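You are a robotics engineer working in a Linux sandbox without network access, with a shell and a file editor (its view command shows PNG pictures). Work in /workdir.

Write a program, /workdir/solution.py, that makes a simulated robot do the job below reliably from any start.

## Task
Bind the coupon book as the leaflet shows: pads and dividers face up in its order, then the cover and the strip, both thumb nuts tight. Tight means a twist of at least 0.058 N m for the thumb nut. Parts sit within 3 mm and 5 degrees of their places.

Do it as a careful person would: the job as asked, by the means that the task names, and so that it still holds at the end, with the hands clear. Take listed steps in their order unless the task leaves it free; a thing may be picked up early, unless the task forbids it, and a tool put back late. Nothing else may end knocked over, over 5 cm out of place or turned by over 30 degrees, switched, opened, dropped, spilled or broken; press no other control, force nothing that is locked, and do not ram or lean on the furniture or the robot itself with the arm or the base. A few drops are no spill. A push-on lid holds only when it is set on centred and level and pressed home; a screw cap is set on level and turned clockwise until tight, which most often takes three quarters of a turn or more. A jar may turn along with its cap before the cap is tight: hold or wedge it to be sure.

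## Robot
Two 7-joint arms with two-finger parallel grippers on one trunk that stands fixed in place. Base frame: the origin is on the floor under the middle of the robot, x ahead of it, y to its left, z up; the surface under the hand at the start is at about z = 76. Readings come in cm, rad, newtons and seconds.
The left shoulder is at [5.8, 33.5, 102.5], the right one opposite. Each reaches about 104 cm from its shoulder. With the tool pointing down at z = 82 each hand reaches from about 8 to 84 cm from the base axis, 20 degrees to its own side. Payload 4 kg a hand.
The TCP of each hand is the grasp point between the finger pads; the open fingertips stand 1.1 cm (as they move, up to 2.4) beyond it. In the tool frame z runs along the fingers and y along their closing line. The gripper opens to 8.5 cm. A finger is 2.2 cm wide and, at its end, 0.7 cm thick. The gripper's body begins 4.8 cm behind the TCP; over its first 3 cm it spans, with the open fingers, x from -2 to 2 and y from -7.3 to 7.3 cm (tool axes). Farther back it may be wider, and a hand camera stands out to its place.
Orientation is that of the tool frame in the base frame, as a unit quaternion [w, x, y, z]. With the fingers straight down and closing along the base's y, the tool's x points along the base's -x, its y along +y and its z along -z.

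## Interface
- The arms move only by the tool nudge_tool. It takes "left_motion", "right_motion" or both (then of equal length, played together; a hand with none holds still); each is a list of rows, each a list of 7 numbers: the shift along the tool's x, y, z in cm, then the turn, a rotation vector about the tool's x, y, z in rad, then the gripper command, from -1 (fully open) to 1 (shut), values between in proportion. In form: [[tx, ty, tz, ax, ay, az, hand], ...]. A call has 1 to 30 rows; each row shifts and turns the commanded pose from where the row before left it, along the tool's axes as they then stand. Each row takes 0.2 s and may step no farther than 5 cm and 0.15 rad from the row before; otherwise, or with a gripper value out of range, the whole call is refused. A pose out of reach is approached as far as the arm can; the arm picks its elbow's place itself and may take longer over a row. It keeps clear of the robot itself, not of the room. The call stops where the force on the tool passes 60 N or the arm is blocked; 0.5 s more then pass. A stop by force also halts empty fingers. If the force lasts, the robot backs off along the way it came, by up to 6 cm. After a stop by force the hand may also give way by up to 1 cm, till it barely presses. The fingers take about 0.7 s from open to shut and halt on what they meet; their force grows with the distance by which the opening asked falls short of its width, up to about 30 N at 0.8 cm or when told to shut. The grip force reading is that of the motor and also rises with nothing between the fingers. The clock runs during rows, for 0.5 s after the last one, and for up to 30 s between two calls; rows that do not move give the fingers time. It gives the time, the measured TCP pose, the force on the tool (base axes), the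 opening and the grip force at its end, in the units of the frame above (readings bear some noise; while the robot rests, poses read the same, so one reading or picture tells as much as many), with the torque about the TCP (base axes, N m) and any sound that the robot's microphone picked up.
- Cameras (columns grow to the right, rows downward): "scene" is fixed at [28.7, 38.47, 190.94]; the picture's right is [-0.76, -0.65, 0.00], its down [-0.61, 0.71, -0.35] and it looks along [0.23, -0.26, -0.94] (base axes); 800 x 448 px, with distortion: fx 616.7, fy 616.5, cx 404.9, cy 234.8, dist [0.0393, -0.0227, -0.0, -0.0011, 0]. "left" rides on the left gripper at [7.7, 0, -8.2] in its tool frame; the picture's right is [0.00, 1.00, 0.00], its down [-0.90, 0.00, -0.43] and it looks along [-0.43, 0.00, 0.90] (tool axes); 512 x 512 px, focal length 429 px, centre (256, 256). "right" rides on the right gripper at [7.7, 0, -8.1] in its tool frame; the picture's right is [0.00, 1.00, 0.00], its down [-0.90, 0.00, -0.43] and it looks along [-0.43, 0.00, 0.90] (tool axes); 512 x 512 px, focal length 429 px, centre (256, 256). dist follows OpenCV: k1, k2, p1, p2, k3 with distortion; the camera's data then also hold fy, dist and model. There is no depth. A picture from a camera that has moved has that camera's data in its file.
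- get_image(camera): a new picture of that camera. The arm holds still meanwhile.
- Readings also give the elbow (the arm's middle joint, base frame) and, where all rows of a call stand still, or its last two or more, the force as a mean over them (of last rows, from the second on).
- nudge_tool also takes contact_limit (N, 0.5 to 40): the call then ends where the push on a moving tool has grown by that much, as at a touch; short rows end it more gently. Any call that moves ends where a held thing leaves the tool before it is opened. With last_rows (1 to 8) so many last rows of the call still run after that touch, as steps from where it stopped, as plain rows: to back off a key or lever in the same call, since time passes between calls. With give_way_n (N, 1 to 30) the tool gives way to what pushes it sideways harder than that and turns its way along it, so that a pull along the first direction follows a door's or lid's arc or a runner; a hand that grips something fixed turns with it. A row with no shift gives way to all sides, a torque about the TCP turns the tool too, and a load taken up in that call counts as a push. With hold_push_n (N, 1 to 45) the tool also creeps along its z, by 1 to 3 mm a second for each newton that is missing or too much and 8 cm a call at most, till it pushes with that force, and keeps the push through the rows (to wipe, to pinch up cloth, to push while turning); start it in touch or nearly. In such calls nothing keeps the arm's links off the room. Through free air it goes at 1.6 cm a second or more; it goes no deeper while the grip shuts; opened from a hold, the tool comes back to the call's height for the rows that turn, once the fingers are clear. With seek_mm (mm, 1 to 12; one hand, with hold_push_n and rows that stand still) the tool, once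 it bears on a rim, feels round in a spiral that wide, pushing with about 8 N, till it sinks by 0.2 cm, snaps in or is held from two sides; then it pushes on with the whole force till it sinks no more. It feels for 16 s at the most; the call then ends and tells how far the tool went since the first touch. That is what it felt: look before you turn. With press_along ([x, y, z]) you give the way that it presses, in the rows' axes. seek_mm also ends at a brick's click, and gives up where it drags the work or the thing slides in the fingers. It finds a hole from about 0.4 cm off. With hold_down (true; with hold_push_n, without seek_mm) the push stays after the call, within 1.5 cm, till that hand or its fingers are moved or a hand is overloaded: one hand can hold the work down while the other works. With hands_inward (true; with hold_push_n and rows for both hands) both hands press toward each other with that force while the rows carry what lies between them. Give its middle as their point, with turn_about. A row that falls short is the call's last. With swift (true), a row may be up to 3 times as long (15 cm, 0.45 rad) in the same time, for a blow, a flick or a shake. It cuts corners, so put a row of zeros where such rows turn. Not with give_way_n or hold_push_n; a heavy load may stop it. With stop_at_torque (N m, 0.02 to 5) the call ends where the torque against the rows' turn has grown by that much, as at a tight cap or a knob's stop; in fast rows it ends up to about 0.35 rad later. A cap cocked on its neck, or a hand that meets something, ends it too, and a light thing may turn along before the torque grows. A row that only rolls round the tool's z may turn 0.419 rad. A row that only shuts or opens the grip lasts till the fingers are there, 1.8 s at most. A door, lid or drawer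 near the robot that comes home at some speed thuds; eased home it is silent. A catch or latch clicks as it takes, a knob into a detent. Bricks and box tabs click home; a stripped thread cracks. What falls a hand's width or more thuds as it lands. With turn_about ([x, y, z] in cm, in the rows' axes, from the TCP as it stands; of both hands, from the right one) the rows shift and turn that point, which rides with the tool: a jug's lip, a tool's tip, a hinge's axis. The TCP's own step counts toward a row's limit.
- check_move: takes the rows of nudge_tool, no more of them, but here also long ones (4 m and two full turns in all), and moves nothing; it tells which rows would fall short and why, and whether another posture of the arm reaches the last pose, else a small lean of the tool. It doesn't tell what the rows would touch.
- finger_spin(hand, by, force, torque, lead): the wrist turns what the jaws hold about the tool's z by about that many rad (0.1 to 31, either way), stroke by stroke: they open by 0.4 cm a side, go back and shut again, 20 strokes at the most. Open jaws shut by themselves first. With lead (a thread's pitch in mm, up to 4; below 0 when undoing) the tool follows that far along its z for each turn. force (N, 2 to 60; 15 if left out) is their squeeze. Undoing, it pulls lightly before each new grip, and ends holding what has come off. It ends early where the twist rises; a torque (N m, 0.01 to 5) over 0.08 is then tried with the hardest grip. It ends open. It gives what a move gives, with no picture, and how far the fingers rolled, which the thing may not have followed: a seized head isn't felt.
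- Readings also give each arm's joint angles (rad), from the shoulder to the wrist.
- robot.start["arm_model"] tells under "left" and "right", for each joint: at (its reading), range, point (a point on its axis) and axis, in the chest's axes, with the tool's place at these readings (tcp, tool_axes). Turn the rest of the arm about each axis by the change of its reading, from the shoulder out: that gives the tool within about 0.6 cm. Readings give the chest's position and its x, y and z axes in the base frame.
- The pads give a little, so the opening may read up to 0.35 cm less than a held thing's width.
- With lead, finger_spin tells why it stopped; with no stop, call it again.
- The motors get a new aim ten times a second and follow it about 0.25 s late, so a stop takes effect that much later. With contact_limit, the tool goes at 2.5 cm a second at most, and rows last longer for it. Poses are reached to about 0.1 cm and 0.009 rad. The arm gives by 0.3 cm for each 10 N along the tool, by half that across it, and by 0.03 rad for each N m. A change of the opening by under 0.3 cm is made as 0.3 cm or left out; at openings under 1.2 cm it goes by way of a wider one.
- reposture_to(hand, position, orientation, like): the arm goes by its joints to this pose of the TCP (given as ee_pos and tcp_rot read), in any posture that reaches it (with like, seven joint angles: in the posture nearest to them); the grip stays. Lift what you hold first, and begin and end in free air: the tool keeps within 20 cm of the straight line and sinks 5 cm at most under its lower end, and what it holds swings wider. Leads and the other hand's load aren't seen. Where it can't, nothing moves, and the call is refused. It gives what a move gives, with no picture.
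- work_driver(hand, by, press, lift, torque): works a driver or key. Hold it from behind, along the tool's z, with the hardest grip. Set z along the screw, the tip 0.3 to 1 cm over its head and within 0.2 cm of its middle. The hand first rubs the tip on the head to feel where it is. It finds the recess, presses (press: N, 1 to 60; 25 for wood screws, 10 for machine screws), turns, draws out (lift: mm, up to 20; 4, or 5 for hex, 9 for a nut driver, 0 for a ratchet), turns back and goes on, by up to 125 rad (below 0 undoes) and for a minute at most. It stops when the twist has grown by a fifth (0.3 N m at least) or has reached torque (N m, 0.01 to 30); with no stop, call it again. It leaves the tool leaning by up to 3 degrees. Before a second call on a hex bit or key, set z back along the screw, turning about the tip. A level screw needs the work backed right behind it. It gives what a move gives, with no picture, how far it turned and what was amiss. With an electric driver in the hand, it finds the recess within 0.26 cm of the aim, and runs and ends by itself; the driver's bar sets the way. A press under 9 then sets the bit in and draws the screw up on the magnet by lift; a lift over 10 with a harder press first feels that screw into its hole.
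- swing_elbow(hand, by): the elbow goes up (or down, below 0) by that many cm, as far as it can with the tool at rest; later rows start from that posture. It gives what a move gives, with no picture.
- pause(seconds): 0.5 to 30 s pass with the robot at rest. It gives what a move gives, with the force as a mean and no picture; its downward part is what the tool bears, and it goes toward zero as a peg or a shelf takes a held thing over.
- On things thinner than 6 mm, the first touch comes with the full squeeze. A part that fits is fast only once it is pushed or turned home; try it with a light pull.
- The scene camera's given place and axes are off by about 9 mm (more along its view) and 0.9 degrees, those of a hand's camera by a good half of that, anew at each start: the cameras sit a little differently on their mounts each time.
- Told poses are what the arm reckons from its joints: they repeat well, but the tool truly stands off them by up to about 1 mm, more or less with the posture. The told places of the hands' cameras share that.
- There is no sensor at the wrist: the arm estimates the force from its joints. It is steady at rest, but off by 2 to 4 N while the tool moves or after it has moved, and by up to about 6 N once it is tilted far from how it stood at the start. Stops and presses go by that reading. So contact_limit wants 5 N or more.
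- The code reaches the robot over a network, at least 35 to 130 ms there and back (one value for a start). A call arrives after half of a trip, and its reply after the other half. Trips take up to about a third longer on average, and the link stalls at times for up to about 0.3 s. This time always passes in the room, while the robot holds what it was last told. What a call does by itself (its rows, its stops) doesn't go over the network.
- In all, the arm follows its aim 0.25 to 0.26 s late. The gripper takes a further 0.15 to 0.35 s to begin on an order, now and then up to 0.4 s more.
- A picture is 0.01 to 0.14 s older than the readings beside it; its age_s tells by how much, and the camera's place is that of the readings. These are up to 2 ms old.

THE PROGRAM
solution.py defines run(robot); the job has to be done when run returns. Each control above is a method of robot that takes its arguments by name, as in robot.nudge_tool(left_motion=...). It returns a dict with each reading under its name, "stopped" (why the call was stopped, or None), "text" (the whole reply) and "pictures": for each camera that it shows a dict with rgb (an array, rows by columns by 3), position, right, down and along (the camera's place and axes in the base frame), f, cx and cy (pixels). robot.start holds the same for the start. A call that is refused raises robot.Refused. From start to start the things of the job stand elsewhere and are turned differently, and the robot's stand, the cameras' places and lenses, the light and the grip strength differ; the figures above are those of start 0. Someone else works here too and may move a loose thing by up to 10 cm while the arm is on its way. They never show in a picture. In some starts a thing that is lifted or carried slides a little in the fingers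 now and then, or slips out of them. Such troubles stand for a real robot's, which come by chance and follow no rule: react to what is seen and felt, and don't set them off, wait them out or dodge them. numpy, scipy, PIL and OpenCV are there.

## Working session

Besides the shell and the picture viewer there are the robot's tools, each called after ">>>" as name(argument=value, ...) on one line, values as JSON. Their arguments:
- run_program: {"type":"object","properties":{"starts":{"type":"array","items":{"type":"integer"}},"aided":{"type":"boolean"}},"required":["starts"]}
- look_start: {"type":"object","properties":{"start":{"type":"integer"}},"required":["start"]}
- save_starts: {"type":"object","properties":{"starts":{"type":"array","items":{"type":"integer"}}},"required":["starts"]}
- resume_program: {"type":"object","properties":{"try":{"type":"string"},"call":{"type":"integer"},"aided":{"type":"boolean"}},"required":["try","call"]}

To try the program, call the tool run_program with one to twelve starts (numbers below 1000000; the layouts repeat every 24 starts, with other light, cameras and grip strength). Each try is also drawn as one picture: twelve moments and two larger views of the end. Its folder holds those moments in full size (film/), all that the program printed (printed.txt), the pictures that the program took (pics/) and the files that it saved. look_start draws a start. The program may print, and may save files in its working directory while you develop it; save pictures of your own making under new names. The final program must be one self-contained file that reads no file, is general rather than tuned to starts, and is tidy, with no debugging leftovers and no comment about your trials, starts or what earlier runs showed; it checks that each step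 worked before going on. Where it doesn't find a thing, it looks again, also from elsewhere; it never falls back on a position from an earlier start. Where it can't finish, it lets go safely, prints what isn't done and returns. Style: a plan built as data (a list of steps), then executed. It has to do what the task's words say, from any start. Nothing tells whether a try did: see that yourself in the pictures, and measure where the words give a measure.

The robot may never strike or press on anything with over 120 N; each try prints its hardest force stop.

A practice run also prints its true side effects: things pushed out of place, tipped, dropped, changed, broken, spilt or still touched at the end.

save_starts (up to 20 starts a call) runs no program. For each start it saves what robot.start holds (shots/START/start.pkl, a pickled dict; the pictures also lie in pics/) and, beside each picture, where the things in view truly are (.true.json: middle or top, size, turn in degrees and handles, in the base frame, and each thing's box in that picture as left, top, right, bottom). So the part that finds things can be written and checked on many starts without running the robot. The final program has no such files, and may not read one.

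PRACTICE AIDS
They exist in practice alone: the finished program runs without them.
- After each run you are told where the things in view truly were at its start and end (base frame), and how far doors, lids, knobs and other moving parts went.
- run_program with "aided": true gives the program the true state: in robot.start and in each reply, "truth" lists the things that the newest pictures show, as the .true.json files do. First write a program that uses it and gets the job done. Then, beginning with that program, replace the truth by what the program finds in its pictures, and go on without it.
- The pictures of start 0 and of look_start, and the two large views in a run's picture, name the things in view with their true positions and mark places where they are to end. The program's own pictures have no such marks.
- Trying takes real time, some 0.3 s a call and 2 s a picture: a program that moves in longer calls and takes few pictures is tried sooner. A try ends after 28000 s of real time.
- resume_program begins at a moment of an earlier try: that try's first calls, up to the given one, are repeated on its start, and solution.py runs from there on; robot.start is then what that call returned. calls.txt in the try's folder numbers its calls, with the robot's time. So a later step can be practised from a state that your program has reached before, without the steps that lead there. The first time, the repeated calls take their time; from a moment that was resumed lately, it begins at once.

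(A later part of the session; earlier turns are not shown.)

```bash
cd /workdir; cat src/d_desk.py src/e_scout.py
```

```text
# ---------------------------------------------------------------- the desk

def box(frame, low, high):
    low, high = np.array(low, float), np.array(high, float)
    return frame @ shift(*(low + high) / 2), (high - low) / 2


def part_box(part, placed, height=None):
    return box(placed, (-part.length / 2, -part.width / 2, 0),
               (part.length / 2 + part.tab, part.width / 2, height or part.thick))


def distances(points, boxes):
    """Each point's distance from the nearest box; below zero inside one."""
    frames, halves = np.array([invert(frame) for frame, _ in boxes]), np.array([half for _, half in boxes])
    beyond = np.abs(points @ frames[:, :3, :3].transpose(0, 2, 1) + frames[:, None, :3, 3]) - halves[:, None]
    return (np.linalg.norm(np.maximum(beyond, 0), axis=2) + np.minimum(beyond.max(2), 0)).min(0)


class Desk:
    """Where the things are, as last seen."""

    def __init__(self):
        self.board = None
        self.places = {}
        self.rails = []
        self.nuts = []
        self.stacked = []

    @property
    def book(self):
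        return self.places[BACK]

    def seat(self, part):
        """Where the next layer is to lie."""
        return self.book @ shift(0, BACK.hole_y - part.hole_y, stack_height(self.stacked))

    def shape(self, part):
        return book_shape(self.stacked) if part is BACK else part_shape(part)

    def owner(self, point, margin=0.0):
        """The part that lies under this point, if any."""
        for part, placed in self.places.items():
            x, y, _ = apply(invert(placed), point)
            if abs(x - part.tab / 2) < (part.length + part.tab) / 2 + margin and abs(y) < part.width / 2 + margin:
                return part
        return None

    def post_top(self, side):
        return apply(self.book, (side * HOLE_X, BACK.hole_y, POST_HEIGHT))

    def backdrop(self):
        """The room behind the board that the leaflet, leaning back, and the things beside it take up."""
        edge = self.board @ shift(0, BOARD_WIDTH / 2)
        return [box(edge @ shift(0, 0.4) @ turn("x", -24.5), (-70, 0, -1), (70, 12, 29.5)),
                box(edge, (-70, 1.7, 0), (-20, 30, 8.4)), box(edge, (20, 2.4, 0), (70, 30, 11.9))]

    def obstacles(self, but=()):
        """Boxes around all that stands on the desk, but for the parts or nuts named."""
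        boxes = self.backdrop() + [box(rail, (-RAIL_WIDTH / 2, -BOARD_WIDTH / 2, 0),
                                       (RAIL_WIDTH / 2, BOARD_WIDTH / 2, RAIL_HEIGHT)) for rail in self.rails]
        wanted = [thing for thing in [*self.places, *self.nuts] if not any(thing is other for other in but)]
        for thing in wanted:
            if thing is BACK:
                boxes += [part_box(BACK, self.book, stack_height(self.stacked)),
                          box(self.book @ shift(0, BACK.hole_y), (-4.9, -0.9, 0), (4.9, 0.9, POST_HEIGHT + 0.2))]
                boxes += [box(self.book, (6, -2.7, 0), (7.2, 2.7, stack_height(self.stacked)))] * (len(self.stacked) > 1)
            elif isinstance(thing, Part):
                boxes.append(part_box(thing, self.places[thing]))
            else:
                boxes.append(box(thing, (-NUT_RADIUS, -NUT_RADIUS, 0), (NUT_RADIUS, NUT_RADIUS, NUT_HEIGHT)))
        return boxes


# ---------------------------------------------------------------- moving about

def clearance(tools, points, boxes):
    """For each pose of the tool, the room between its points and the boxes or the board."""
    spots = [apply(tool, points) for tool in tools]
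    return np.array([min(distances(spot, boxes).min(), spot[:, 2].min() - BOARD_TOP) for spot in spots])


class Pilot:
    """Takes the hands through free air."""

    def __init__(self, rig, desk):
        self.rig, self.desk = rig, desk

    def route(self, arm, goal, lift, stride):
        """A way to the goal that rises by lift first and comes down at the end."""
        start, change = arm.aim, arm.yaw_change(goal)
        if not lift:
            return [arm.within_reach(tool) for tool in between(start, goal, change, stride, 7)[:-1]] + [goal]
        height = min(max(start[2, 3], goal[2, 3]), min(start[2, 3], goal[2, 3]) + 8) + lift
        rises = [max(height - end[2, 3], 0) for end in (start, goal)]
        away = -0.2 * self.desk.board[:3, 1] if self.desk.board is not None else 0
        top, over = (shift(*rise * (UP + away)) @ end for rise, end in zip(rises, (start, goal)))
        tools = (between(start, top, None, stride, 7) + [top] + between(top, over, change, stride, 7) + [over]
                 + between(over, goal, None, stride, 7))
        return [arm.within_reach(tool) for tool in tools[:-1]] + [goal]

    def is_clear(self, arm, tools, opening):
        if self.desk.board is None:
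            return True
        points = np.vstack([hand_points(opening), hand_points(arm.read("width")), arm.load])
        tools = [arm.aim] + tools
        room = clearance(tools, points, self.desk.obstacles())
        travelled = np.cumsum([0] + [gap(a, b)[0] for a, b in zip(tools, tools[1:])])
        needed = np.minimum(room[0] + 0.15 * travelled, room[-1] + 0.15 * (travelled[-1] - travelled))
        return (room >= np.minimum(needed - 0.25, 1.2)).all()

    def travel(self, arm, goal, opening):
        """Follows the lowest clear route that the arm can; tells whether there was one."""
        for lift in (0, 3, 7, 13):
            tools = self.route(arm, goal, lift, 3.0 if len(arm.load) else 4.0)
            if self.is_clear(arm, self.route(arm, goal, lift, 1.5), opening) and arm.can_follow(tools):
                if arm.follow(tools, opening):
                    return True
                if self.rig.reading["stopped"]:
                    raise Trouble(f"the {arm.name} hand was stopped on its way: {self.rig.reading['stopped']}")
        return False

    def go(self, arm, goal, opening=None, alone=True):
        """Brings the hand to the goal, the other one out of its way first; tells whether it got there."""
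        opening = arm.opening if opening is None else opening
        if alone:
            self.rest(self.rig.other(arm))
        if self.travel(arm, goal, opening):
            return True
        return not len(arm.load) and self.unwind(arm) and self.travel(arm, goal, opening)

    def unwind(self, arm):
        """Takes the arm back from the desk and into its plainest posture."""
        home = arm.resting_pose()
        if not self.travel(arm, home, arm.opening):
            for share in (1, 0.7, 0.4):
                if self.travel(arm, shift(*share * (home[:3, 3] - arm.aim[:3, 3])) @ arm.aim, arm.opening):
                    break
            else:
                return False
        return arm.reposture(home)

    def rest(self, arm):
        home = arm.resting_pose()
        if gap(arm.tool, home)[0] > 3 and not (self.travel(arm, home, arm.opening) or self.unwind(arm)):
            raise Trouble(f"the {arm.name} hand can't get out of the way")

    def viewpoints(self, arm, target, distance, yaw, tilt):
        """Poses from which the camera looks at the target, the nearest to the wished yaw and tilt first."""
        to_shoulder = unit(np.cross(UP, arm.shoulder - target))
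        options = sorted(product((0, 7, 14, 21, 28, 36, 44, -8, -16, -24), (0, -25, 25, -50, 50, -90, 90, 180)),
                         key=lambda option: abs(option[0]) + 0.5 * abs(option[1]))
        for lean, spin in options:
            tool = twist(np.r_[target, np.radians(lean) * to_shoulder]) @ turn("z", yaw + spin) @ FLIP @ turn("y", tilt)
            tool = tool @ shift(*-apply(arm.mount, (0, 0, distance)))
            if arm.reaches(tool, 1.5) and (self.desk.board is None or clearance(
                    [tool], hand_points(FULL_OPENING), self.desk.obstacles())[0] > 2):
                yield tool

    def look(self, arm):
        view = arm.look()
        if self.desk.board is not None:
            view.balance(self.desk.board)
        return view

    def look_at(self, arm, target, distance, yaw, tilt=0, alone=True):
        """A view of the target from the side yaw; a tilt of 25 degrees brings the camera straight above it."""
        for tool, _ in zip(self.viewpoints(arm, np.asarray(target, float), distance, yaw, tilt), range(3)):
            if self.go(arm, tool, FULL_OPENING, alone):
                return self.look(arm)
        raise Trouble(f"the {arm.name} hand can't get a view of the place")


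# ---------------------------------------------------------------- looking for things

class Scout:
    """Finds the board, the parts and the nuts, and keeps the desk up to date."""

    SWEEP = (-29, -13, 3, 19, 35)
    CALIBRATION = [(9, -3, 28, 75, 18), (0, 0, 19, 90, 0), (-3, -4, 22, 25, 0), (0, 0, 22, -45, 0), (2, 3, 19, 45, 12)]

    def __init__(self, rig, desk, pilot):
        self.rig, self.desk, self.pilot = rig, desk, pilot

    def find_board(self):
        pictures = self.rig.robot.start["pictures"]
        views = [View(pictures["scene"])] + [View(pictures[arm.name], arm) for arm in self.rig.arms]
        for look_again in (False, True):
            if look_again:
                views = [self.pilot.look_at(arm, arm.shoulder * (0, side, 0) + (45, 0, BOARD_TOP), 48, 0)
                         for arm in self.rig.arms for side in (0.3, 1.3)]
                self.pilot.rest(self.rig.arms[1])
                views.append(View(self.rig.robot.get_image(camera="scene")["pictures"]["scene"]))
            top = shift(50, 0, BOARD_TOP + RAIL_HEIGHT + 0.4)
            self.desk.board = board_around([card for view in views for card in holed_cards(view, top, 100, 200)], views)
            if self.desk.board is not None:
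                return
        raise Trouble("the board is nowhere to be seen")

    def watcher(self):
        """The arm that has the whole board nearest."""
        ends = apply(self.desk.board, [(x, 0, 0) for x in self.SWEEP])
        return min(self.rig.arms, key=lambda arm: np.linalg.norm(ends - arm.shoulder, axis=1).max())

    def sweep(self, spin=0):
        """Views from above, from one end of the board to the other."""
        board = self.desk.board
        return [self.pilot.look_at(self.watcher(), apply(board, (x, 0, 0)), 35, heading(board) + 180 + spin, 25)
                for x in self.SWEEP]

    def survey(self):
        desk = self.desk
        views = self.sweep()
        desk.board = find_board(views, desk.board, (6, 6), 0.25)[0]
        self.sort_cards(views)
        if len(desk.places) < 4:
            raise Trouble("too few of the parts are in sight")
        self.calibrate(self.watcher(), views)
        self.straighten_board(views)
        self.recognise(STRIP, views, flat=True)
        for part in PARTS:
            if part not in desk.places:
                self.search(part)
        self.note_rails()
        self.note_nuts(views)

    def sort_cards(self, views):
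        """Finds all that has a pad's outline and tells the cards apart by their colours."""
        sample_card, groups = LAYERS[0], []
        plane = self.desk.board @ shift(z=RAIL_HEIGHT + 0.4)
        for view in views:
            for rough in find_rectangles(view, plane, BOARD_LENGTH + 8, BOARD_WIDTH + 8, sample_card, range(0, 180, 4))[:9]:
                found = fit(lambda eye: rim(sample_card, eye), rough, [view], (2, 2, 1, 1e-4, 1e-4, 0.3), NARROW)
                if found.good(0.8, 0.75):
                    near = [group for group in groups if gap(group[0][0], found.pose)[0] < 2.5]
                    (near[0].append if near else lambda sighting: groups.append([sighting]))((found.pose, view))
        options = [[[card_pose(card, placed, view) for placed, view in group] for group in groups] for card in CARDS]
        costs = np.array([[np.mean([cost for cost, _ in sightings]) for sightings in row] for row in options])
        for row, column in zip(*linear_sum_assignment(np.minimum(costs, 0.5).reshape(len(CARDS), -1))):
            if costs[row, column] < 0.5:
                self.desk.places[CARDS[row]] = min(options[row][column], key=lambda option: option[0])[1]

    def straighten_board(self, views):
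        outline = Part("board", BOARD_LENGTH, BOARD_WIDTH, 0.0, None)
        headings = [wrap(2 * (heading(placed) - heading(self.desk.board))) / 2 for placed in self.desk.places.values()]
        rough = find_board(views, self.desk.board @ turn("z", np.clip(np.median(headings), -4, 4)), (2, 2), 0.2)[0]
        self.desk.board = fit(lambda eye: rim(outline, eye), rough, views, (1, 1, 0.01, 1e-4, 1e-4, 0.01), NARROW).pose

    def note_rails(self):
        """A pair of rails runs across the board under each column of raised parts."""
        board, columns = self.desk.board, []
        for placed in self.desk.places.values():
            x, _, z = apply(invert(board), placed[:3, 3])
            if z > RAIL_HEIGHT / 2 and all(abs(x - other) > RAIL_GAUGE for other in columns):
                columns.append(x)
        self.desk.rails = [board @ shift(x + side * RAIL_GAUGE / 2) for x in columns for side in (-1, 1)]

    def spot(self, part, view, radius):
        """The part's fit in this view, if it lies level within radius of its last place."""
        placed, shape = self.desk.places[part], self.desk.shape(part)
        if judge(shape, placed, [view]).in_sight < 0.5:
            return None
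        size = part.length + 2 * radius, part.width + 2 * radius
        starts = [placed] + find_rectangles(view, placed @ shift(z=part.thick), *size, part, (-3, 0, 3), 0.15, 0.3)[:2]
        best = max((fit(shape, start, [view], FLAT, NARROW) for start in starts), key=lambda found: found.support)
        return best if best.good(0.7) and gap(best.pose, placed)[0] < radius else None

    def calibrate(self, arm, views=()):
        """Finds how the hand's camera really sits, from views of the same parts from several sides."""
        if arm.calibrated:
            return
        desk = self.desk
        middle = desk.board @ shift(*apply(invert(desk.board), desk.places.get(BACK, desk.board)[:3, 3]))
        ahead = bearing(middle[:3, 3] - arm.shoulder)
        views = [*views] + [self.pilot.look_at(arm, apply(middle, (x, y, 0)), distance, ahead + spin, tilt)
                            for x, y, distance, spin, tilt in self.CALIBRATION]
        fits = [(part, view, self.spot(part, view, 2.5)) for view in views for part in desk.places]
        matches = [(part, Match(view, desk.shape(part), found.pose, 0)) for part, view, found in fits if found]
        if len({id(match.view) for _, match in matches}) < 4:
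            raise Trouble(f"the {arm.name} camera sees too little to be calibrated")
        parts = list(dict.fromkeys(part for part, _ in matches))

        def misses(x):
            placed = {part: desk.places[part] @ twist(six) for part, six in zip(parts, x[6:].reshape(-1, 6))}
            mount = arm.mount @ twist(x[:6])
            return np.concatenate([match.misses(placed[part], match.view.tool @ mount) for part, match in matches])

        leeway = np.r_[MOUNT_LEEWAY, np.tile((2, 2, 0.6, 1e-4, 1e-4, 0.1), len(parts))]
        x = np.zeros(len(leeway))
        for scale in (30, 8, 2, 1):
            x = gauss_newton(lambda x: misses(x) / scale, x, leeway)
        if np.median(np.abs(misses(x))) > 1.2:
            raise Trouble(f"the {arm.name} camera's views don't agree")
        arm.mount_error, arm.calibrated = twist(x[:6]), True
        for part, six in zip(parts, x[6:].reshape(-1, 6)):
            desk.places[part] = desk.places[part] @ twist(six)

    def recognise(self, part, views, flat=False):
        """Finds the part wherever it lies in these views; tells whether it did."""
        desk, shape, fits = self.desk, self.desk.shape(part), []
        others = [placed for other, placed in desk.places.items() if other is not part]
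        for view in views:
            plane = desk.board @ shift(z=RAIL_HEIGHT + part.thick)
            for rough in find_rectangles(view, plane, BOARD_LENGTH + 8, BOARD_WIDTH + 8, part, range(0, 180, 3))[:8]:
                cost, placed = card_pose(part, rough, view)
                if cost < 0.5 and all(gap(placed, other)[0] > 1 for other in others):
                    fits.append(fit(shape, placed, views, FLAT, WIDE[1:]))
        fits = [found for found in fits if found.good(0.75, 0.7) and discord(part, found.pose, views) < 0.3]
        if fits:
            desk.places[part] = max(fits, key=lambda found: found.support - discord(part, found.pose, views)).pose
        return bool(fits)

    def search(self, part):
        """Looks for a part round its last place, then all over the board."""
        raise Trouble(f"the {part.name} is nowhere to be seen")

    def nuts_in(self, views):
        """The loose nuts that stand in these views, the surest first."""
        desk, spots, nuts = self.desk, [], []
        for view in views:
            found = find_brass_spots(view, desk.board, BOARD_LENGTH, BOARD_WIDTH)
            spots += [(spot, view) for spot in found if desk.owner(spot[:3, 3], 0.4) is None][:6]
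        fits = [fit(nut_shape, fit(nut_shape, spot, [view], UPRIGHT, NARROW).pose, views, UPRIGHT, NARROW[1:])
                for spot, view in spots]
        for found in sorted(fits, key=lambda found: -found.support):
            if found.good(0.3) and all(gap(found.pose, nut.pose)[0] > NUT_RADIUS for nut in nuts):
                nuts.append(found)
        return nuts

    def note_nuts(self, views):
        self.desk.nuts = [found.pose for found in self.nuts_in(views)[:2]]


def card_pose(part, outline, view):
    """The way round that the part fits an outline best, and how badly it does."""
    options = []
    for placed in (outline, outline @ turn("z", 180)):
        evidence = judge(part_shape(part), placed, [view]).support if part is BACK else min(hole_contrast(part, placed, [view]), 1)
        options.append((discord(part, placed, [view]) + 0.2 * (1 - evidence), placed))
    return min(options, key=lambda option: option[0])
```

```bash
cd /workdir; cat src/z_dev.py dv.py tmp/x_survey.py tmp/t_surv.py
```

```text
# ================================================================ DEV
import pickle, time, traceback
np.set_printoptions(precision=2, suppress=True, linewidth=220)
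_out = open("dev.txt", "w")
import builtins
say = builtins.print
def print(*a, **k):
    k.pop("file", None); builtins.print(*a, file=_out, flush=True, **k)
DEV = dict(log=[], tag="", truth={}, calls=0)
_look, _call = Arm.look, Rig.call
def dev_look(self):
    reply = self.rig.robot.get_image(camera=self.name)
    DEV["calls"] += 1
    picture = reply["pictures"][self.name]
    DEV["truth"] = reply.get("truth", [])
    who = [f.name for f in traceback.extract_stack()[:-1] if f.name not in ("look_at", "<listcomp>", "<genexpr>", "dev", "<lambda>")][-1]
    reading = {k: v for k, v in self.rig.reading.items() if k not in ("pictures", "text", "arm_model")}
    light = {k: (cv2.imencode(".png", v)[1] if k == "rgb" else v) for k, v in picture.items()}
    DEV["log"].append(dict(tag=DEV["tag"] + ":" + who, hand=self.name, picture=light, reading=reading, truth=DEV["truth"], error=self.mount_error.copy()))
    print(f"   [pic {len(DEV['log']) - 1} {who}]")
    return View(picture, self)
def dev_call(self, control, **arguments):
    try:
        self.reading = getattr(self.robot, control)(**arguments); ok = True
    except self.robot.Refused as e:
        print("   REFUSED", control, str(e)[:200]); self.reading = self.robot.pause(seconds=0.5); ok = False
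    r = self.reading
    hand = "left" if "left_motion" in arguments or arguments.get("hand") == "left" else "right"
    sound = [l for l in r["text"].split("\n") if "sound" in l.lower()]
    if r["stopped"] or sound or control != "nudge_tool" or DEV.get("verbose"):
        print("   call", control, hand, len(arguments.get(hand + "_motion", [])), np.array(r[hand + "_ee_pos"]), "F", r[hand + "_wrist_force"], "w", r[hand + "_width"], r[hand + "_grip_force"], "q", np.round(r[hand + "_joint angles"], 1), "t", r["time_s"], str(r["stopped"])[:70], sound)
    return ok
Arm.look, Rig.call = dev_look, dev_call
_can = Arm.can_follow
def dev_can(self, poses):
    ok = _can(self, poses)
    if not ok: print("   cannot follow", self.name, self.aim[:3, 3], "->", poses[-1][:3, 3], "wind %.0f %.0f" % (self.winding(self.aim), self.winding(poses[-1])), "spare %.1f" % self.reach_to_spare(poses[-1]), np.round(self.read("joint angles"), 1))
    return ok
Arm.can_follow = dev_can
def dev_save(robot, **more):
    start = {k: v for k, v in robot.start.items()}
    pickle.dump(dict(start=start, log=DEV["log"], **more), open("log.pkl", "wb"))
import pickle,json,glob,sys,time,types,numpy as np
np.set_printoptions(precision=2,suppress=True,linewidth=200)
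exec(''.join(open(f).read() for f in sorted(glob.glob('/workdir/src/[a-y]_*.py'))))
class FakeRobot:
    def __init__(s,start): s.start=start
def start_views(st):
    rig=Rig(FakeRobot(st)); return rig,[View(st['pictures']['scene'])]+[View(st['pictures'][a.name],a) for a in rig.arms]
def draw(view,items,scale=1):
    im=np.clip(view.image,0,255).astype('u1')[:,:,::-1].copy(); im[view.clear==0]//=2
    im=cv2.resize(im,None,fx=scale,fy=scale,interpolation=cv2.INTER_CUBIC)
    for shape,P,col in items:
        e=shape(apply(invert(P),view.camera[:3,3]))
        for p in view.project(apply(P,e[:,:3])): cv2.circle(im,tuple((((p+.5)*scale-.5)*16).astype(int).tolist()),14,col,-1,cv2.LINE_AA,4)
    return im
def sheet(ims,cols,s=1):
    ims=[cv2.resize(i,None,fx=s,fy=s,interpolation=cv2.INTER_AREA) if s!=1 else i for i in ims]
    H=max(i.shape[0] for i in ims);W=max(i.shape[1] for i in ims); out=np.zeros((H*-(-len(ims)//cols),W*cols,3),'u1')
    for k,i in enumerate(ims): out[k//cols*H:k//cols*H+i.shape[0],k%cols*W:k%cols*W+i.shape[1]]=i
    cv2.imwrite('/workdir/tmp/a.png',out)
def truths(s):
    d={}
    for f in glob.glob(f'/workdir/shots/{s}/pics/*.true.json'):
        t=json.load(open(f)); t=t if isinstance(t,list) else t.get('things',t)
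        for x in t: d[x['name']]=x
    return d
def true_board(s):
    t=truths(s)['binding strip']; return shift(*t['centre'][:2],76.6)@turn('z',t['yaw'])@shift(18,-9.2)
def load(run):
    d=pickle.load(open(f'/workdir/runs/{run}/log.pkl','rb')); rig=Rig(FakeRobot(d['start'])); out=[]
    for l in d['log']:
        rig.reading=l['reading']; arm=rig.arms[l['hand']=='right']; p=dict(l['picture']); p['rgb']=cv2.imdecode(p['rgb'],1)
        arm.mount_error=l['error']; arm.calibrated=not np.allclose(l['error'],np.eye(4))
        v=View(p,arm); v.tag=l['tag']; v.truth=l['truth']; v.reading=l['reading']; out.append(v)
    return d,rig,out
def tpose(truth,name):
    for t in truth:
        if all(w in t['name'] for w in name.split()):
            part=[p for p in PARTS if p.name==name][0]
            return shift(*t['centre'][:2],t['foot_top_z'][0])@turn('z',t['yaw'])@shift(-part.tab/2)
class FakePilot:
    def __init__(s,vs,desk): s.vs=list(vs); s.desk=desk
    def look_at(s,arm,*a,**k):
        v=s.vs.pop(0); assert v.arm is arm; v.balance(s.desk.board); return v
def replay(run):
    d,rig,vs=load(run); desk=Desk(); desk.board=d['first']
    for a in rig.arms: a.mount_error=np.eye(4); a.calibrated=False
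    return d,rig,vs,desk,Scout(rig,desk,FakePilot(vs,desk))
def report(desk,T):
    o=[]
    for p in PARTS:
        P=tpose(T,p.name)
        if p not in desk.places: o.append(p.name[:5]+' MISSING'); continue
        if P is None: continue
        L=invert(P)@desk.places[p]; o.append(f"{p.name[:3]} {L[0,3]:.2f},{L[1,3]:.2f},{L[2,3]:.2f},{heading(L):.1f}")
    return ' | '.join(o)
def run(robot):
    rig = Rig(robot); desk = Desk(); pilot = Pilot(rig, desk); DEV["verbose"] = True; scout = Scout(rig, desk, pilot)
    try:
        scout.find_board(); first = desk.board
        try: scout.survey()
        except Trouble as e: say("TROUBLE", e)
        scout.calibrate(rig.arms[1])
    except Exception: print(traceback.format_exc()); say("FAILED")
    dev_save(robot, board=desk.board, first=first, places={p.name: v for p, v in desk.places.items()}, nuts=desk.nuts, errors=[a.mount_error for a in rig.arms])
exec(open('/workdir/dv.py').read())
for r in sys.argv[1:]:
    d,rig,vs,desk,sc=replay(r); t0=time.time(); s=int(r.split('start')[1])
    try: sc.survey()
    except Trouble as e: print('TROUBLE',e)
    T=sum([v.truth for v in vs[:10]],[]); L=invert(true_board(s%24))@desk.board
    print(r,'%.0fs'%(time.time()-t0),'board',L[:2,3],'%.1f'%heading(L),'mount',rig.arms[0].mount_error[:3,3],np.degrees(rotation_vector(rig.arms[0].mount_error)),'rails',len(desk.rails)); print('  ',report(desk,T))
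    tn={tuple(t['centre'][:2]) for t in T if 'nut' in t['name']}
    print('   nuts',[('%.2f'%min(np.linalg.norm(f.pose[:2,3]-n) for n in tn),'%.2f'%f.support) for f in sc.nuts_in(vs[:5])[:5]])
```

View /workdir/start0/pics/000_scene.png

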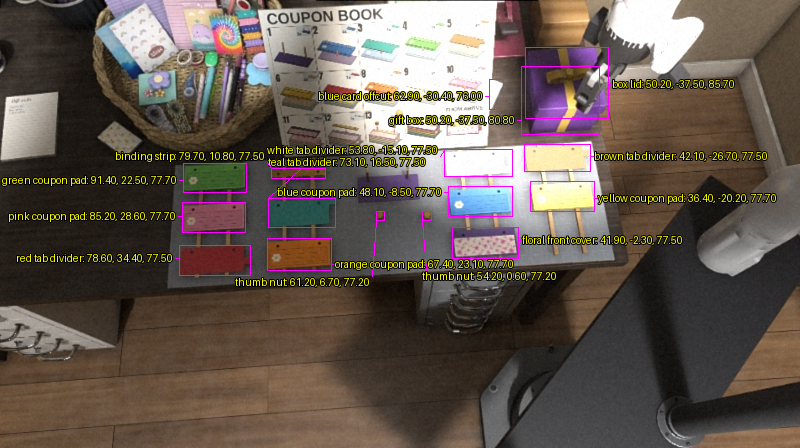

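```bash
cd /workdir; cat tmp/aided_stack14.py | sed -n 1,400p | tail -130; cat tmp/t_show.py; ls runs/010_start14 runs/019_start1; cat shots/0/pics/000_scene.true.json | head -c 1800
```

```text
import numpy as np, cv2, pickle, time
from scipy.spatial.transform import Rotation as Rot
np.set_printoptions(precision=3,suppress=True,linewidth=200)
def q2R(q): return Rot.from_quat([q[1],q[2],q[3],q[0]]).as_matrix()
def G(w): return float(np.clip(1-w/4.26,-1,1))
def tip(w): return 1.05+np.sqrt(5.715**2-(w/2-0.49)**2)-4.304
class X:
    def __init__(s,robot):
        s.r=robot; s.last=robot.start; s.grip={'left':-1,'right':-1}; s.log=[]; s.n=0; s.poses=[]
    def pose(s,h): return np.array(s.last[h+'_ee_pos']),q2R(s.last[h+'_tcp_rot'])
    def rows(s,h,p,R,grip=None,step=4.0,ang=0.14):
        p0,R0=s.pose(h); rv=Rot.from_matrix(R0.T@R).as_rotvec()
        n=int(max(1,np.ceil(np.linalg.norm(p-p0)/step),np.ceil(np.linalg.norm(rv)/ang)))
        g=s.grip[h] if grip is None else grip
        s.grip[h]=g
        out=[];Rc=R0
        for i in range(n):
            out.append([*map(float,Rc.T@(p-p0)/n),*map(float,rv/n),float(g)]); Rc=Rc@Rot.from_rotvec(rv/n).as_matrix()
        return out
    def rep(s,h,what,p=None,R=None):
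        q,Q=s.pose(h)
        e='' if p is None else f"err {q-p} rot {np.degrees(Rot.from_matrix(Q@R.T).as_rotvec()).round(2)}"
        print(what,h[0],q,e,'F',s.last[h+'_wrist_force'],'M',s.last[h+'_moment'],'w',s.last[h+'_width'],s.last[h+'_grip_force'],'stop',s.last['stopped'],'q',np.round(s.last[h+'_joint angles'],2),s.last.get('sound',''),'t',s.last['time_s'])
        ex=[k for k in s.last if not k.startswith(('left_','right_','chest','left joints','right joints')) and k not in('stopped','text','time_s','truth','pictures')]
        if ex: print('   EXTRA',{k:s.last[k] for k in ex})
    def move(s,h,p,R,grip=None,step=4.0,still=0,**k):
        p=np.array(p,float)
        rows=s.rows(h,p,R,grip,step)+[[0]*6+[float(s.grip[h])]]*still
        for i in range(0,len(rows),30):
            s.last=s.r.nudge_tool(**{h+'_motion':rows[i:i+30]},**k)
            if s.last['stopped']: break
        s.rep(h,'move',p,R)
        return s.last
    def hand(s,h,w,n=1):
        s.grip[h]=G(w); s.last=s.r.nudge_tool(**{h+'_motion':[[0]*6+[G(w)]]*n}); s.rep(h,f'hand {w}')
    def pic(s,h,tag=''):
        r=s.r.get_image(camera=h)
        s.log.append((tag,h,r,s.last)); pickle.dump(s.log,open('log.pkl','wb'))
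        s.truth={t['name']:t for t in r.get('truth',[])}
        return r
def frame(yaw_deg):
    a=np.radians(yaw_deg); return np.array([[np.cos(a),-np.sin(a),0],[np.sin(a),np.cos(a),0],[0,0,1]])
def tool(B,az,tilt=0,roll=0):
    """camera side (tool x) toward azimuth az in the board frame; tilt leans the wrist toward the camera side"""
    R=frame(az)@np.diag([1,-1,-1.])
    return B@R@Rot.from_euler('x',roll,degrees=True).as_matrix()@Rot.from_euler('y',-tilt,degrees=True).as_matrix()
def run(robot):
    x=X(robot); h='left'; x.grip[h]=G(6.4)
    o=np.array([48.72,58.99,0]); B=frame(-90)
    W=lambda u,v,z: o+B@np.array([u,v,z])
    x.move('right',[30,-45,110],x.pose('right')[1])
    x.move(h,W(0,-10,100),tool(B,180))
    top=76.85
    for name,u,v,wd,th,ou,tl,ro in [('blue',36,-8.7,5.4,.6,0,0,0),('teal',0,-8.7,5.4,.2,0,0,0),('green',-16.5,0,5.4,.6,4.5,30,7),('brown',52.5,0,5.4,.2,0,0,5),('yellow',52.5,-8.7,5.4,.6,0,0,0),('red',-16.5,-17.4,5.4,.2,0,0,0),('orange',0,-17.4,5.4,.6,0,0,0),('white',36,0,5.4,.2,0,0,5),('pink',-16.5,-8.7,5.4,.6,0,0,0),('cover',36,-17.4,5.6,.25,0,0,0),('strip',0,0,1.5,.3,0,0,0)]:
        print('==',name)
        R=tool(B,180,-tl,-ro)
        cs=np.array([[a*1.1,b*wd/2+c*b*.7,tip(wd)] for a in(-1,1) for b in(-1,1) for c in (0,1)])@R.T
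        low=cs[:,2].min(); k=cs[:,2].argmin()
        zl=76.75 if ro else 77.1 if not tl else 76.9
        P=W(u+ou,v,zl-low); mid=P+R[:,2]*(P[2]-77.6)/-R[2,2]; P[:2]+=W(u+ou,v,0)[:2]-mid[:2]
        x.move(h,P-R[:,2]*9,R,grip=G(wd+.9))
        x.move(h,P-R[:,2]*2,R)
        x.move(h,P,R,step=.5,contact_limit=10); x.hand(h,wd-(.9 if th>.2 else .9))
        off=x.pose(h)[0]-W(u,v,77.4)
        x.move(h,P+[0,0,2]-B[:,1]*.5,R,step=2);x.move(h,W(u,v-2,84)+off,R,step=2);x.move(h,W(18,-11,84)+off,R,step=3)
        r=x.pic(h,'hover '+name)
        tt={t['name']:t for t in r['truth']}; pc=[t for n,t in tt.items() if name in n and n!='back cover'][0]
        print(pc,tt.get('back cover'))
        if x.last[h+'_grip_force']<5: return
        pv=-4.2+(1.8 if name=='strip' else 0)
        c=np.array(pc['centre'])-(B[:,0]*.6 if th==.2 else 0); e=(x.pose(h)[0]-c)[:2]-off[:2]; print('in hand shift',e)
        if np.abs(e).max()>.1: off[:2]+=e
        for du,dv in [(0,0),(.1,0),(-.1,0),(0,.1),(0,-.1),(0,.2),(0,-.2)]:
            x.move(h,W(18+du,pv+dv,83)+off,R,step=2); x.move(h,W(18+du,pv+dv,82.3)+off,R,step=.15)
            x.move(h,W(18+du,pv+dv,81.3)+off,R,step=.1,contact_limit=6)
            if not x.last['stopped']: break
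        else: return
        if x.last[h+'_grip_force']<5: return
        x.move(h,W(18+du,pv+dv,top+0.1+(77.4-zl))+off,R,step=.4,contact_limit=8)
        x.hand(h,wd+1); top+=th
        x.move(h,W(18,-4.2,85)+off,R,step=2)
    r=x.pic(h,'after '+name)
    print([(t['name'],t['centre'],t['yaw'],t['tilt']) for t in r['truth']])
exec(open('/workdir/dv.py').read())
ims=[]
for r in sys.argv[1:]:
    d,rig,vs,desk,sc=replay(r)
    try: sc.survey()
    except Trouble as e: print('TROUBLE',e)
    print(vs[0].focal)
    for v in [vs[1]]+vs[5:10]: ims.append(draw(v,[(desk.shape(p),P,(0,255,0)) for p,P in desk.places.items()]))
sheet(ims,3,1)
runs/010_start14:
calls.txt
film
film.png
log.pkl
pics
printed.txt
solution.py

runs/019_start1:
calls.txt
dev.txt
film
film.png
log.pkl
pics
printed.txt
solution.py
{"time_s": 0.0, "things": [{"name": "blue coupon pad", "centre": [48.1, -8.5, 77.7], "size": [12.0, 5.4, 0.6], "yaw": -135.0, "tilt": 0, "foot_top_z": [77.4, 78.0], "box": [448, 186, 512, 216]}, {"name": "teal tab divider", "centre": [73.1, 16.5, 77.5], "size": [13.2, 5.4, 0.2], "yaw": -135.0, "tilt": 0, "foot_top_z": [77.4, 77.6], "box": [268, 198, 335, 227]}, {"name": "green coupon pad", "centre": [91.4, 22.5, 77.7], "size": [12.0, 5.4, 0.6], "yaw": -135.0, "tilt": 0, "foot_top_z": [77.4, 78.0], "box": [183, 163, 246, 192]}, {"name": "brown tab divider", "centre": [42.1, -26.7, 77.5], "size": [13.2, 5.4, 0.2], "yaw": -135.0, "tilt": 0, "foot_top_z": [77.4, 77.6], "box": [524, 144, 590, 171]}, {"name": "yellow coupon pad", "centre": [36.4, -20.2, 77.7], "size": [12.0, 5.4, 0.6], "yaw": -135.0, "tilt": 0, "foot_top_z": [77.4, 78.0], "box": [530, 181, 594, 211]}, {"name": "red tab divider", "centre": [78.6, 34.4, 77.5], "size": [13.2, 5.4, 0.2], "yaw": -135.0, "tilt": 0, "foot_top_z":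 [77.4, 77.6], "box": [179, 245, 250, 275]}, {"name": "orange coupon pad", "centre": [67.4, 23.1, 77.7], "size": [12.0, 5.4, 0.6], "yaw": -135.0, "tilt": 0, "foot_top_z": [77.4, 78.0], "box": [267, 238, 331, 270]}, {"name": "white tab divider", "centre": [53.8, -15.1, 77.5], "size": [13.2, 5.4, 0.2], "yaw": -135.0, "tilt": 0, "foot_top_z": [77.4, 77.6], "box": [444, 149, 512, 176]}, {"name": "pink coupon pad", "centre": [85.2, 28.6, 77.7], "size": [12.0, 5.4, 0.6], "yaw": -135.0, "tilt": 0, "foot_top_z": [77.4, 78.0], "box": [182, 202, 245, 232]}, {"name": "floral front cover", "centre": [41.9, -2.3, 77.5], "size": [12.4, 5.6, 0.3], "yaw": -135.0, "tilt": 0, "foot_top_z": [77.4, 77.7], "box": [452, 227, 518, 258]}, {"name": "binding strip", "centre": [79.7, 10.8, 77.5], "size": [10.8, 1.5, 0
```

```bash
cd /workdir; python tmp/t_show.py 019_start1; cp tmp/a.png tmp/b.png; cat mm.py sel.py crop.py; ls runs/010_start14/pics | head -30
```

```text
[428.6 428.6]
import sys,cv2,numpy as np
# usage: mm.py cols scale files...
c=int(sys.argv[1]); s=float(sys.argv[2]); fs=sys.argv[3:]
ims=[cv2.imread(f) for f in fs]
ims=[cv2.resize(i,None,fx=s,fy=s,interpolation=cv2.INTER_CUBIC if s>1 else cv2.INTER_AREA) for i in ims]
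H=max(i.shape[0] for i in ims);Wd=max(i.shape[1] for i in ims)
out=np.zeros((H*((len(ims)+c-1)//c),Wd*c,3),np.uint8)
for k,(i,f) in enumerate(zip(ims,fs)):
    i=i.copy(); cv2.putText(i,f.split('/')[-1][:-4],(3,14),0,.5,(0,255,0),1)
    out[k//c*H:k//c*H+i.shape[0],k%c*Wd:k%c*Wd+i.shape[1]]=i
cv2.imwrite('/workdir/tmp/a.png',out)
import pickle,sys,cv2,numpy as np
log=pickle.load(open(sys.argv[1]+'/log.pkl','rb')); key=sys.argv[2]; c=int(sys.argv[3]); s=float(sys.argv[4])
ims=[]
for i,(tag,h,r,l) in enumerate(log):
    if any(k in tag for k in key.split(',')):
        im=cv2.resize(r['pictures'][h]['rgb'][:,:,::-1],None,fx=s,fy=s,interpolation=cv2.INTER_AREA if s<1 else cv2.INTER_CUBIC); cv2.putText(im,f'{i} {tag}',(3,14),0,.5,(0,255,0),1); ims.append(im)
while len(ims)%c: ims.append(ims[0]*0)
cv2.imwrite('/workdir/tmp/a.png',np.vstack([np.hstack(ims[i:i+c]) for i in range(0,len(ims),c)]))
import sys,cv2,numpy as np
# usage: crop.py cols scale half file:x:y ...
c=int(sys.argv[1]); s=float(sys.argv[2]); r=int(sys.argv[3])
ims=[]
for a in sys.argv[4:]:
    f,x,y=a.split(':'); im=cv2.imread(f); x=int(x);y=int(y)
    im=cv2.copyMakeBorder(im,r,r,r,r,cv2.BORDER_CONSTANT)[y:y+2*r,x:x+2*r]
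    ims.append(cv2.resize(im,None,fx=s,fy=s,interpolation=cv2.INTER_CUBIC))
while len(ims)%c: ims.append(ims[0]*0)
cv2.imwrite('/workdir/tmp/a.png',np.vstack([np.hstack(ims[i:i+c]) for i in range(0,len(ims),c)]))
000_left.json
000_left.png
000_right.json
000_right.png
000_scene.json
000_scene.png
013_left.json
013_left.png
030_left.json
030_left.png
048_left.json
048_left.png
065_left.json
065_left.png
083_left.json
083_left.png
100_left.json
100_left.png
116_left.json
116_left.png
133_left.json
133_left.png
149_left.json
149_left.png
164_left.json
164_left.png
180_left.json
180_left.png
188_left.json
188_left.png
```

View /workdir/tmp/b.png

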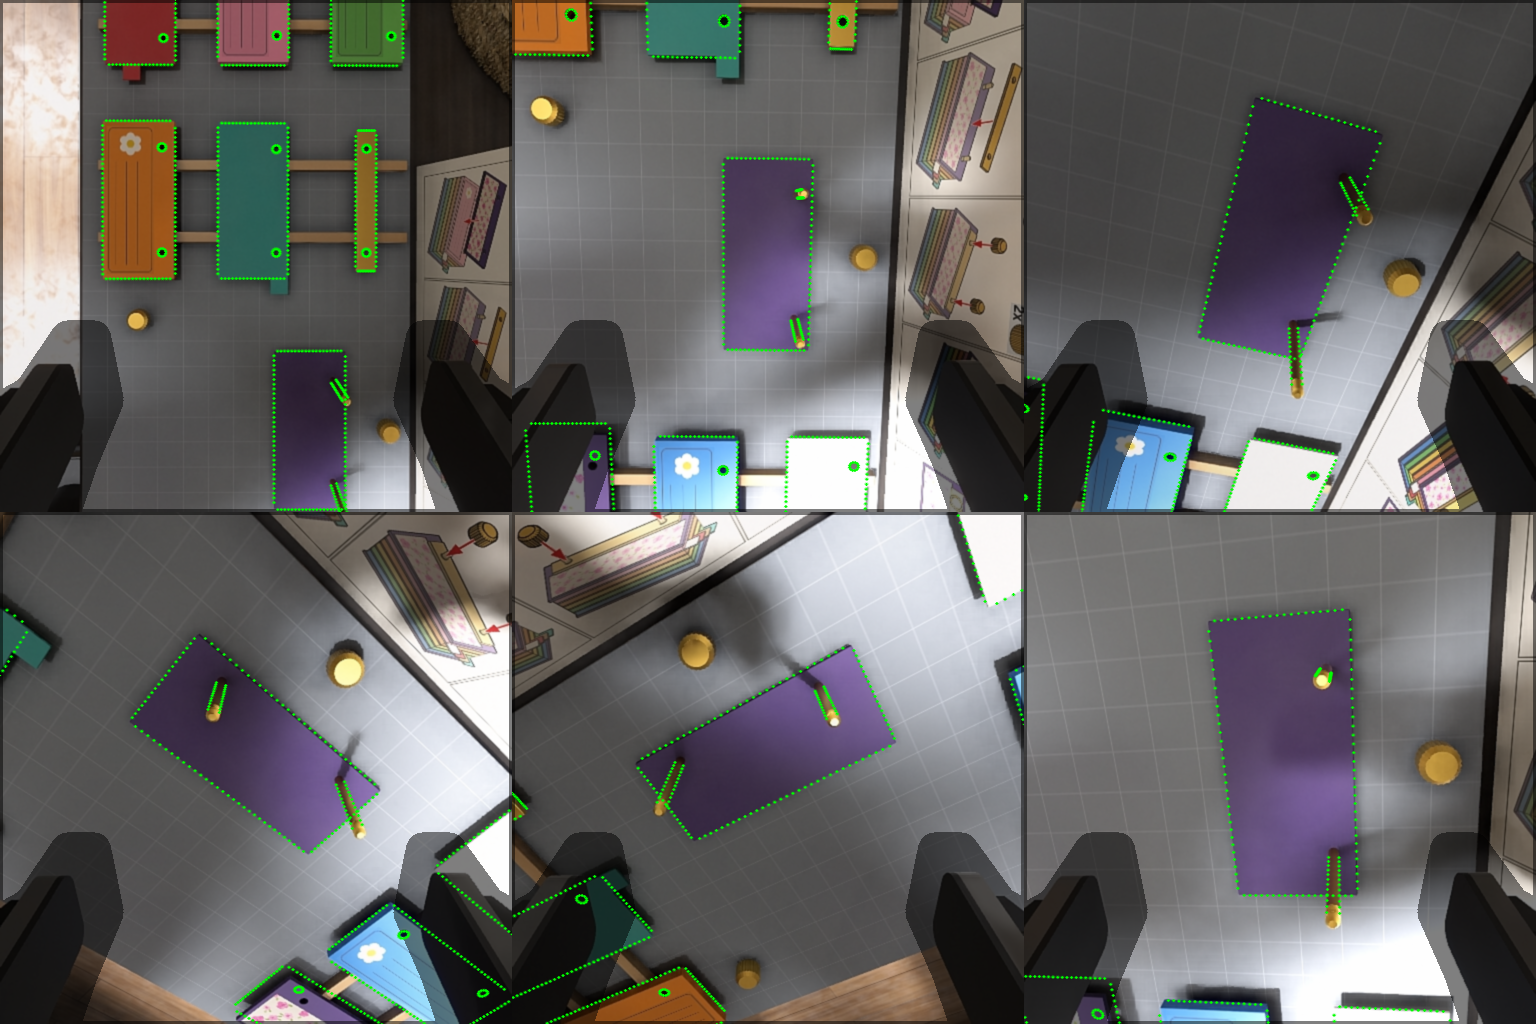

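```bash
cd /workdir; python sel.py runs/010_start14 hover,after 4 0.75
```

```text
(no output)
```

View /workdir/tmp/a.png

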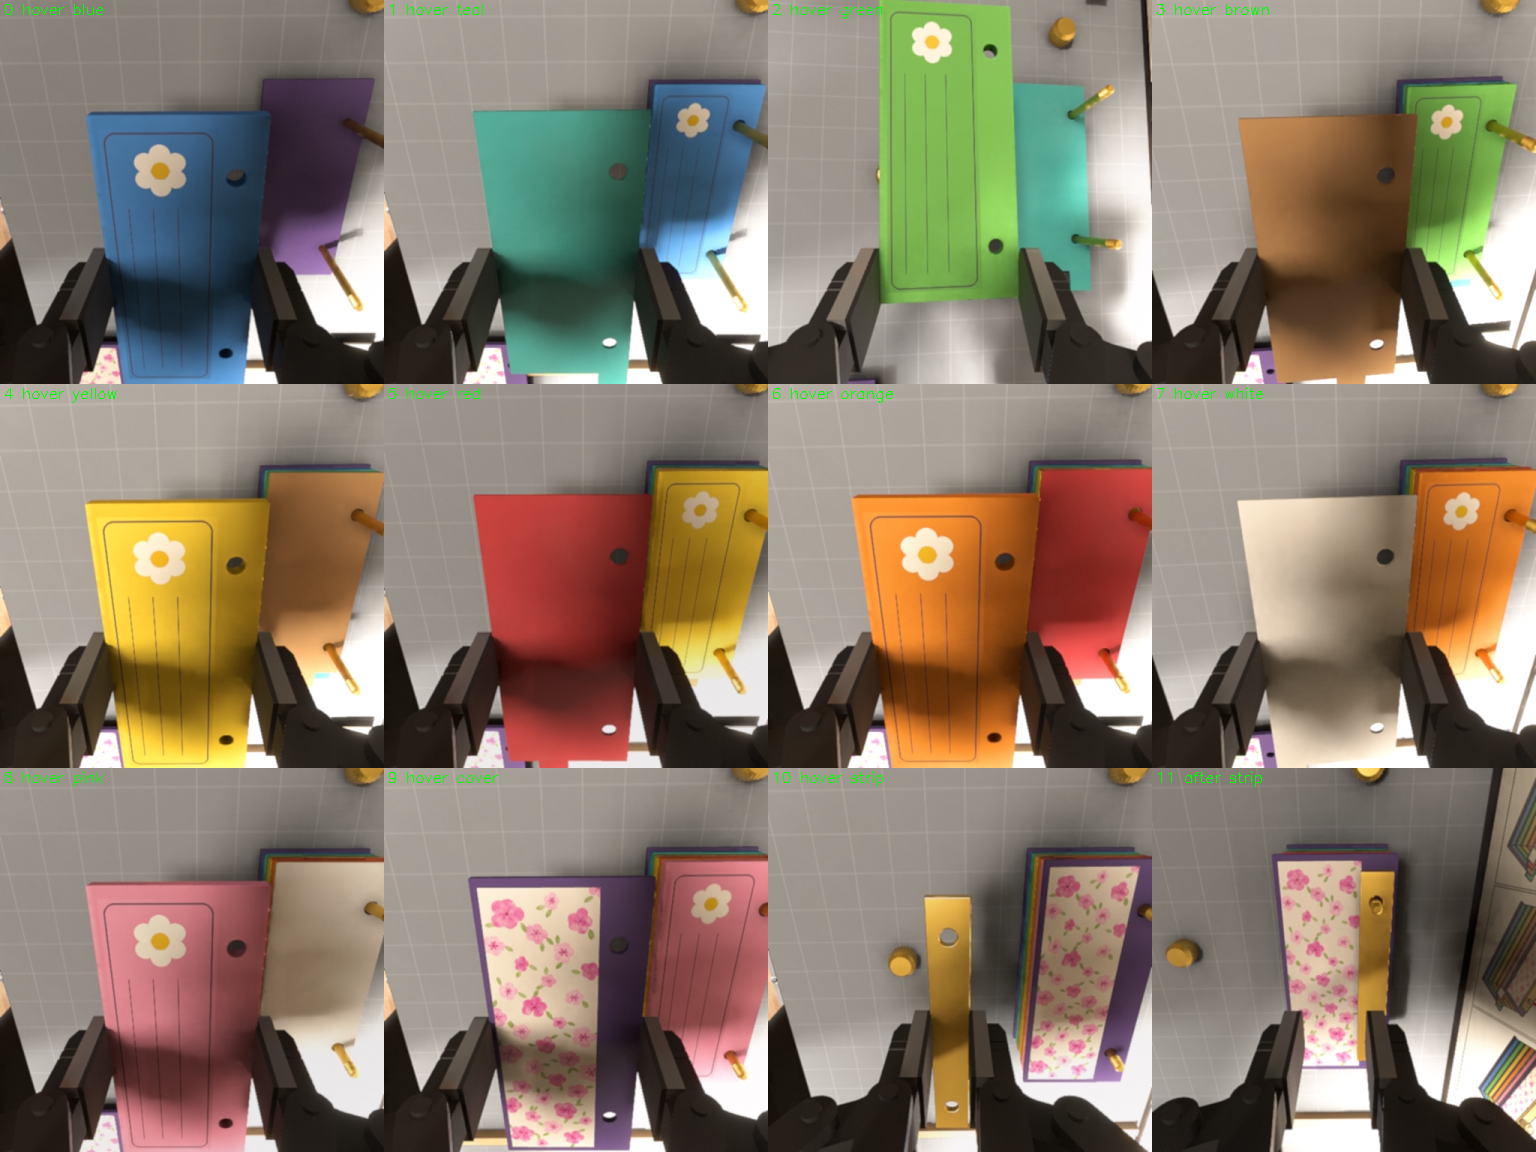

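```bash
cd /workdir; for r in 012 013 014 015 016; do echo "=== $r"; sed -n '/^def run/,$p' runs/${r}_start14/solution.py | cut -c1-260; head -3 runs/${r}_start14/calls.txt | cut -c1-200; done
```

```text
=== 012
def run(robot):
    x=X(robot); h='left'; g=G(.8); go=G(2.4)
    def nd(rows,what,**k): x.last=robot.nudge_tool(left_motion=rows,**k); rp(x,h,what)
    nd([[0]*6+[g]],'still')
    for k in range(8):
        nd([[0]*6+[g]]*2,'press',hold_push_n=10)
        nd([[0,0,0,0,0,.15,g]]*20,'turn',hold_push_n=10,stop_at_torque=.15); tr(x,h,'turn')
        if x.last['stopped']: break
        nd([[0]*6+[go]],'open')
        nd([[0,0,0,0,0,-.3,go]]*10,'back')
        nd([[0]*6+[g]],'shut')
    for k in range(6):
        nd([[0,0,0,0,0,.05,g]]*2+[[0]*6+[g]]*2,'more',hold_push_n=10); tr(x,h,'more')
1 3.6 s nudge_tool
2 6.5 s nudge_tool
3 9.3 s nudge_tool
=== 013
def run(robot):
    x=X(robot); h='left'; g=G(.8); go=G(2.4)
    a=np.radians(50); d=np.array([.49,.87,0]); z=d*np.sin(a)-[0,0,np.cos(a)]; z/=np.linalg.norm(z)
    xx=np.array([.87,-.49,0]); xx/=np.linalg.norm(xx); xx=-xx; R=np.c_[xx,np.cross(z,xx),z]
    q=Rot.from_matrix(R).as_quat()[[3,0,1,2]]
    P=np.array([43.3,36.3,81.3+.5])-z*2.45
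    x.last=robot.nudge_tool(right_motion=[[0]*6+[1]]); x.grip['right']=1
    x.last=robot.reposture_to(hand='right',position=list(P+[-8,-14,12]),orientation=list(q)); rp(x,'right','repost')
    x.move('right',P+[0,0,1],R,step=2)
    x.last=robot.nudge_tool(right_motion=[[0]*6+[1]]*3,hold_push_n=10,hold_down=True,press_along=list(R.T@[0,0,-1])); rp(x,'right','hold'); tr(x,h,'hold')
    for by,tq in [(15,.03),(8,.02),(8,.03),(3,.045),(3,.06),(3,.075),(3,.1),(3,.13),(3,.17),(3,.22),(3,.3),(3,.45)]:
        x.last=robot.finger_spin(hand=h,by=by,force=15,lead=1,torque=tq); rp(x,h,f'spin {by} {tq}'); tr(x,h,'spin')
    robot.get_image(camera='scene')
1 3.6 s nudge_tool
2 6.5 s nudge_tool
3 9.3 s nudge_tool
=== 014
def run(robot):
    x=X(robot); h='left'; g=G(.8); go=G(2.4)
    a=np.radians(62); d=np.array([.49,.87,0]); z=d*np.sin(a)-[0,0,np.cos(a)]; z/=np.linalg.norm(z)
    xx=np.array([.87,-.49,0]); xx/=np.linalg.norm(xx); xx=-xx; R=np.c_[xx,np.cross(z,xx),z]
    q=Rot.from_matrix(R).as_quat()[[3,0,1,2]]
    P=np.array([43.3,36.0,81.0+.6])-z*2.45
    x.last=robot.nudge_tool(right_motion=[[0]*6+[1]]); x.grip['right']=1
    x.last=robot.reposture_to(hand='right',position=list(P+[-8,-14,12]),orientation=list(q)); rp(x,'right','repost')
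    x.move('right',P+[0,0,.5],R,step=2)
    x.last=robot.nudge_tool(right_motion=[[0]*6+[1]]*12,hold_push_n=10,hold_down=True,press_along=list(R.T@[0,0,-1])); rp(x,'right','hold'); tr(x,h,'hold')
    for by,tq in [(6.3,.07),(6.3,.07),(5,.07),(3,.02),(3,.03),(3,.045),(3,.06),(3,.075),(3,.1),(3,.13),(3,.17),(3,.22),(3,.3),(3,.45)]:
        try: x.last=robot.finger_spin(hand=h,by=by,force=15,lead=1,torque=tq)
        except robot.Refused as e: print('REF',e); x.last=robot.pause(seconds=.5)
        rp(x,h,f'spin {by} {tq}'); tr(x,h,'spin')
    robot.get_image(camera='scene')
1 3.6 s nudge_tool
2 6.5 s nudge_tool
3 9.3 s nudge_tool
=== 015
def run(robot):
    x=X(robot); h='left'; g=1.0; go=G(2.4); D=[]
    def nd(rows,**k): x.last=robot.nudge_tool(left_motion=rows,**k); return x.last
    nd([[0]*6+[go]]); nd([[0,0,0,0,0,-.19,go]]*10)
    for k in range(13):
        gg=g if k<11 else go
        nd([[0]*6+[gg]]); m=[]
        for i in range(18):
            L=nd([[0,0,.08*.25/6.283*(k<10),0,0,.25,gg]]); m.append(L['left_moment'][2]); D.append((k,i,L['left_moment'],L['left_wrist_force'],L['left_joint angles'],L['left_ee_pos'],L['left_tcp_rot'],L['left_grip_force']))
        print(k,np.round(m,2),'mean %.3f'%np.mean(m),L['left_grip_force'],L['left_ee_pos'],L['left_joint angles'][6],L['stopped'],L['right_wrist_force'],L['time_s'],[l for l in L['text'].split('\n') if 'sound' in l])
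        nd([[0]*6+[go]]); tr(x,h,'st'); nd([[0,0,0,0,0,-.375,go]]*12)
    pickle.dump(D,open('D.pkl','wb'))
1 3.6 s nudge_tool
2 6.5 s nudge_tool
3 9.3 s nudge_tool
=== 016
def run(robot):
    x=X(robot); h='left'; g=1.0; go=G(2.4); D=[]
    def nd(rows,**k): x.last=robot.nudge_tool(left_motion=rows,**k); return x.last
    nd([[0]*6+[go]]); x.grip[h]=go
    p,R=x.pose(h); x.move(h,[46.3,44.92,83.75],R,step=.3)
    for k in range(2):
        nd([[0]*6+[g]])
        for j in range(7):
            m=[nd([[0,0,0,0,0,.025,g]])['left_moment'][2] for i in range(25)]; L=x.last
            print(k,j,'mean %.3f sd %.3f'%(np.mean(m),np.std(m)),L['left_grip_force'],L['left_ee_pos'],L['left_joint angles'][6],L['stopped'],L['time_s'],[l for l in L['text'].split('\n') if 'sound' in l]); tr(x,h,'st')
        nd([[0]*6+[go]]); nd([[0,0,0,0,0,-.175,go]]*25)
    for j in range(2):
        m=[nd([[0,0,0,0,0,.025,go]])['left_moment'][2] for i in range(25)];print('open mean %.3f sd %.3f'%(np.mean(m),np.std(m)))
    print(nd([[0,0,-3,0,0,0,go]])['left_ee_pos'])
    for d in (.004,.006,.014,.016):
        for k in range(3): L=nd([[0,0,-d,0,0,0,go]]*30)
        print(d,d*90,L['left_ee_pos'])
    for d in (.004,.014):
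        for k in range(60): L=nd([[0,0,-d,0,0,0,go]])
        print('single',d,d*60,L['left_ee_pos'])
1 3.6 s nudge_tool
2 6.5 s nudge_tool
3 9.3 s nudge_tool
```

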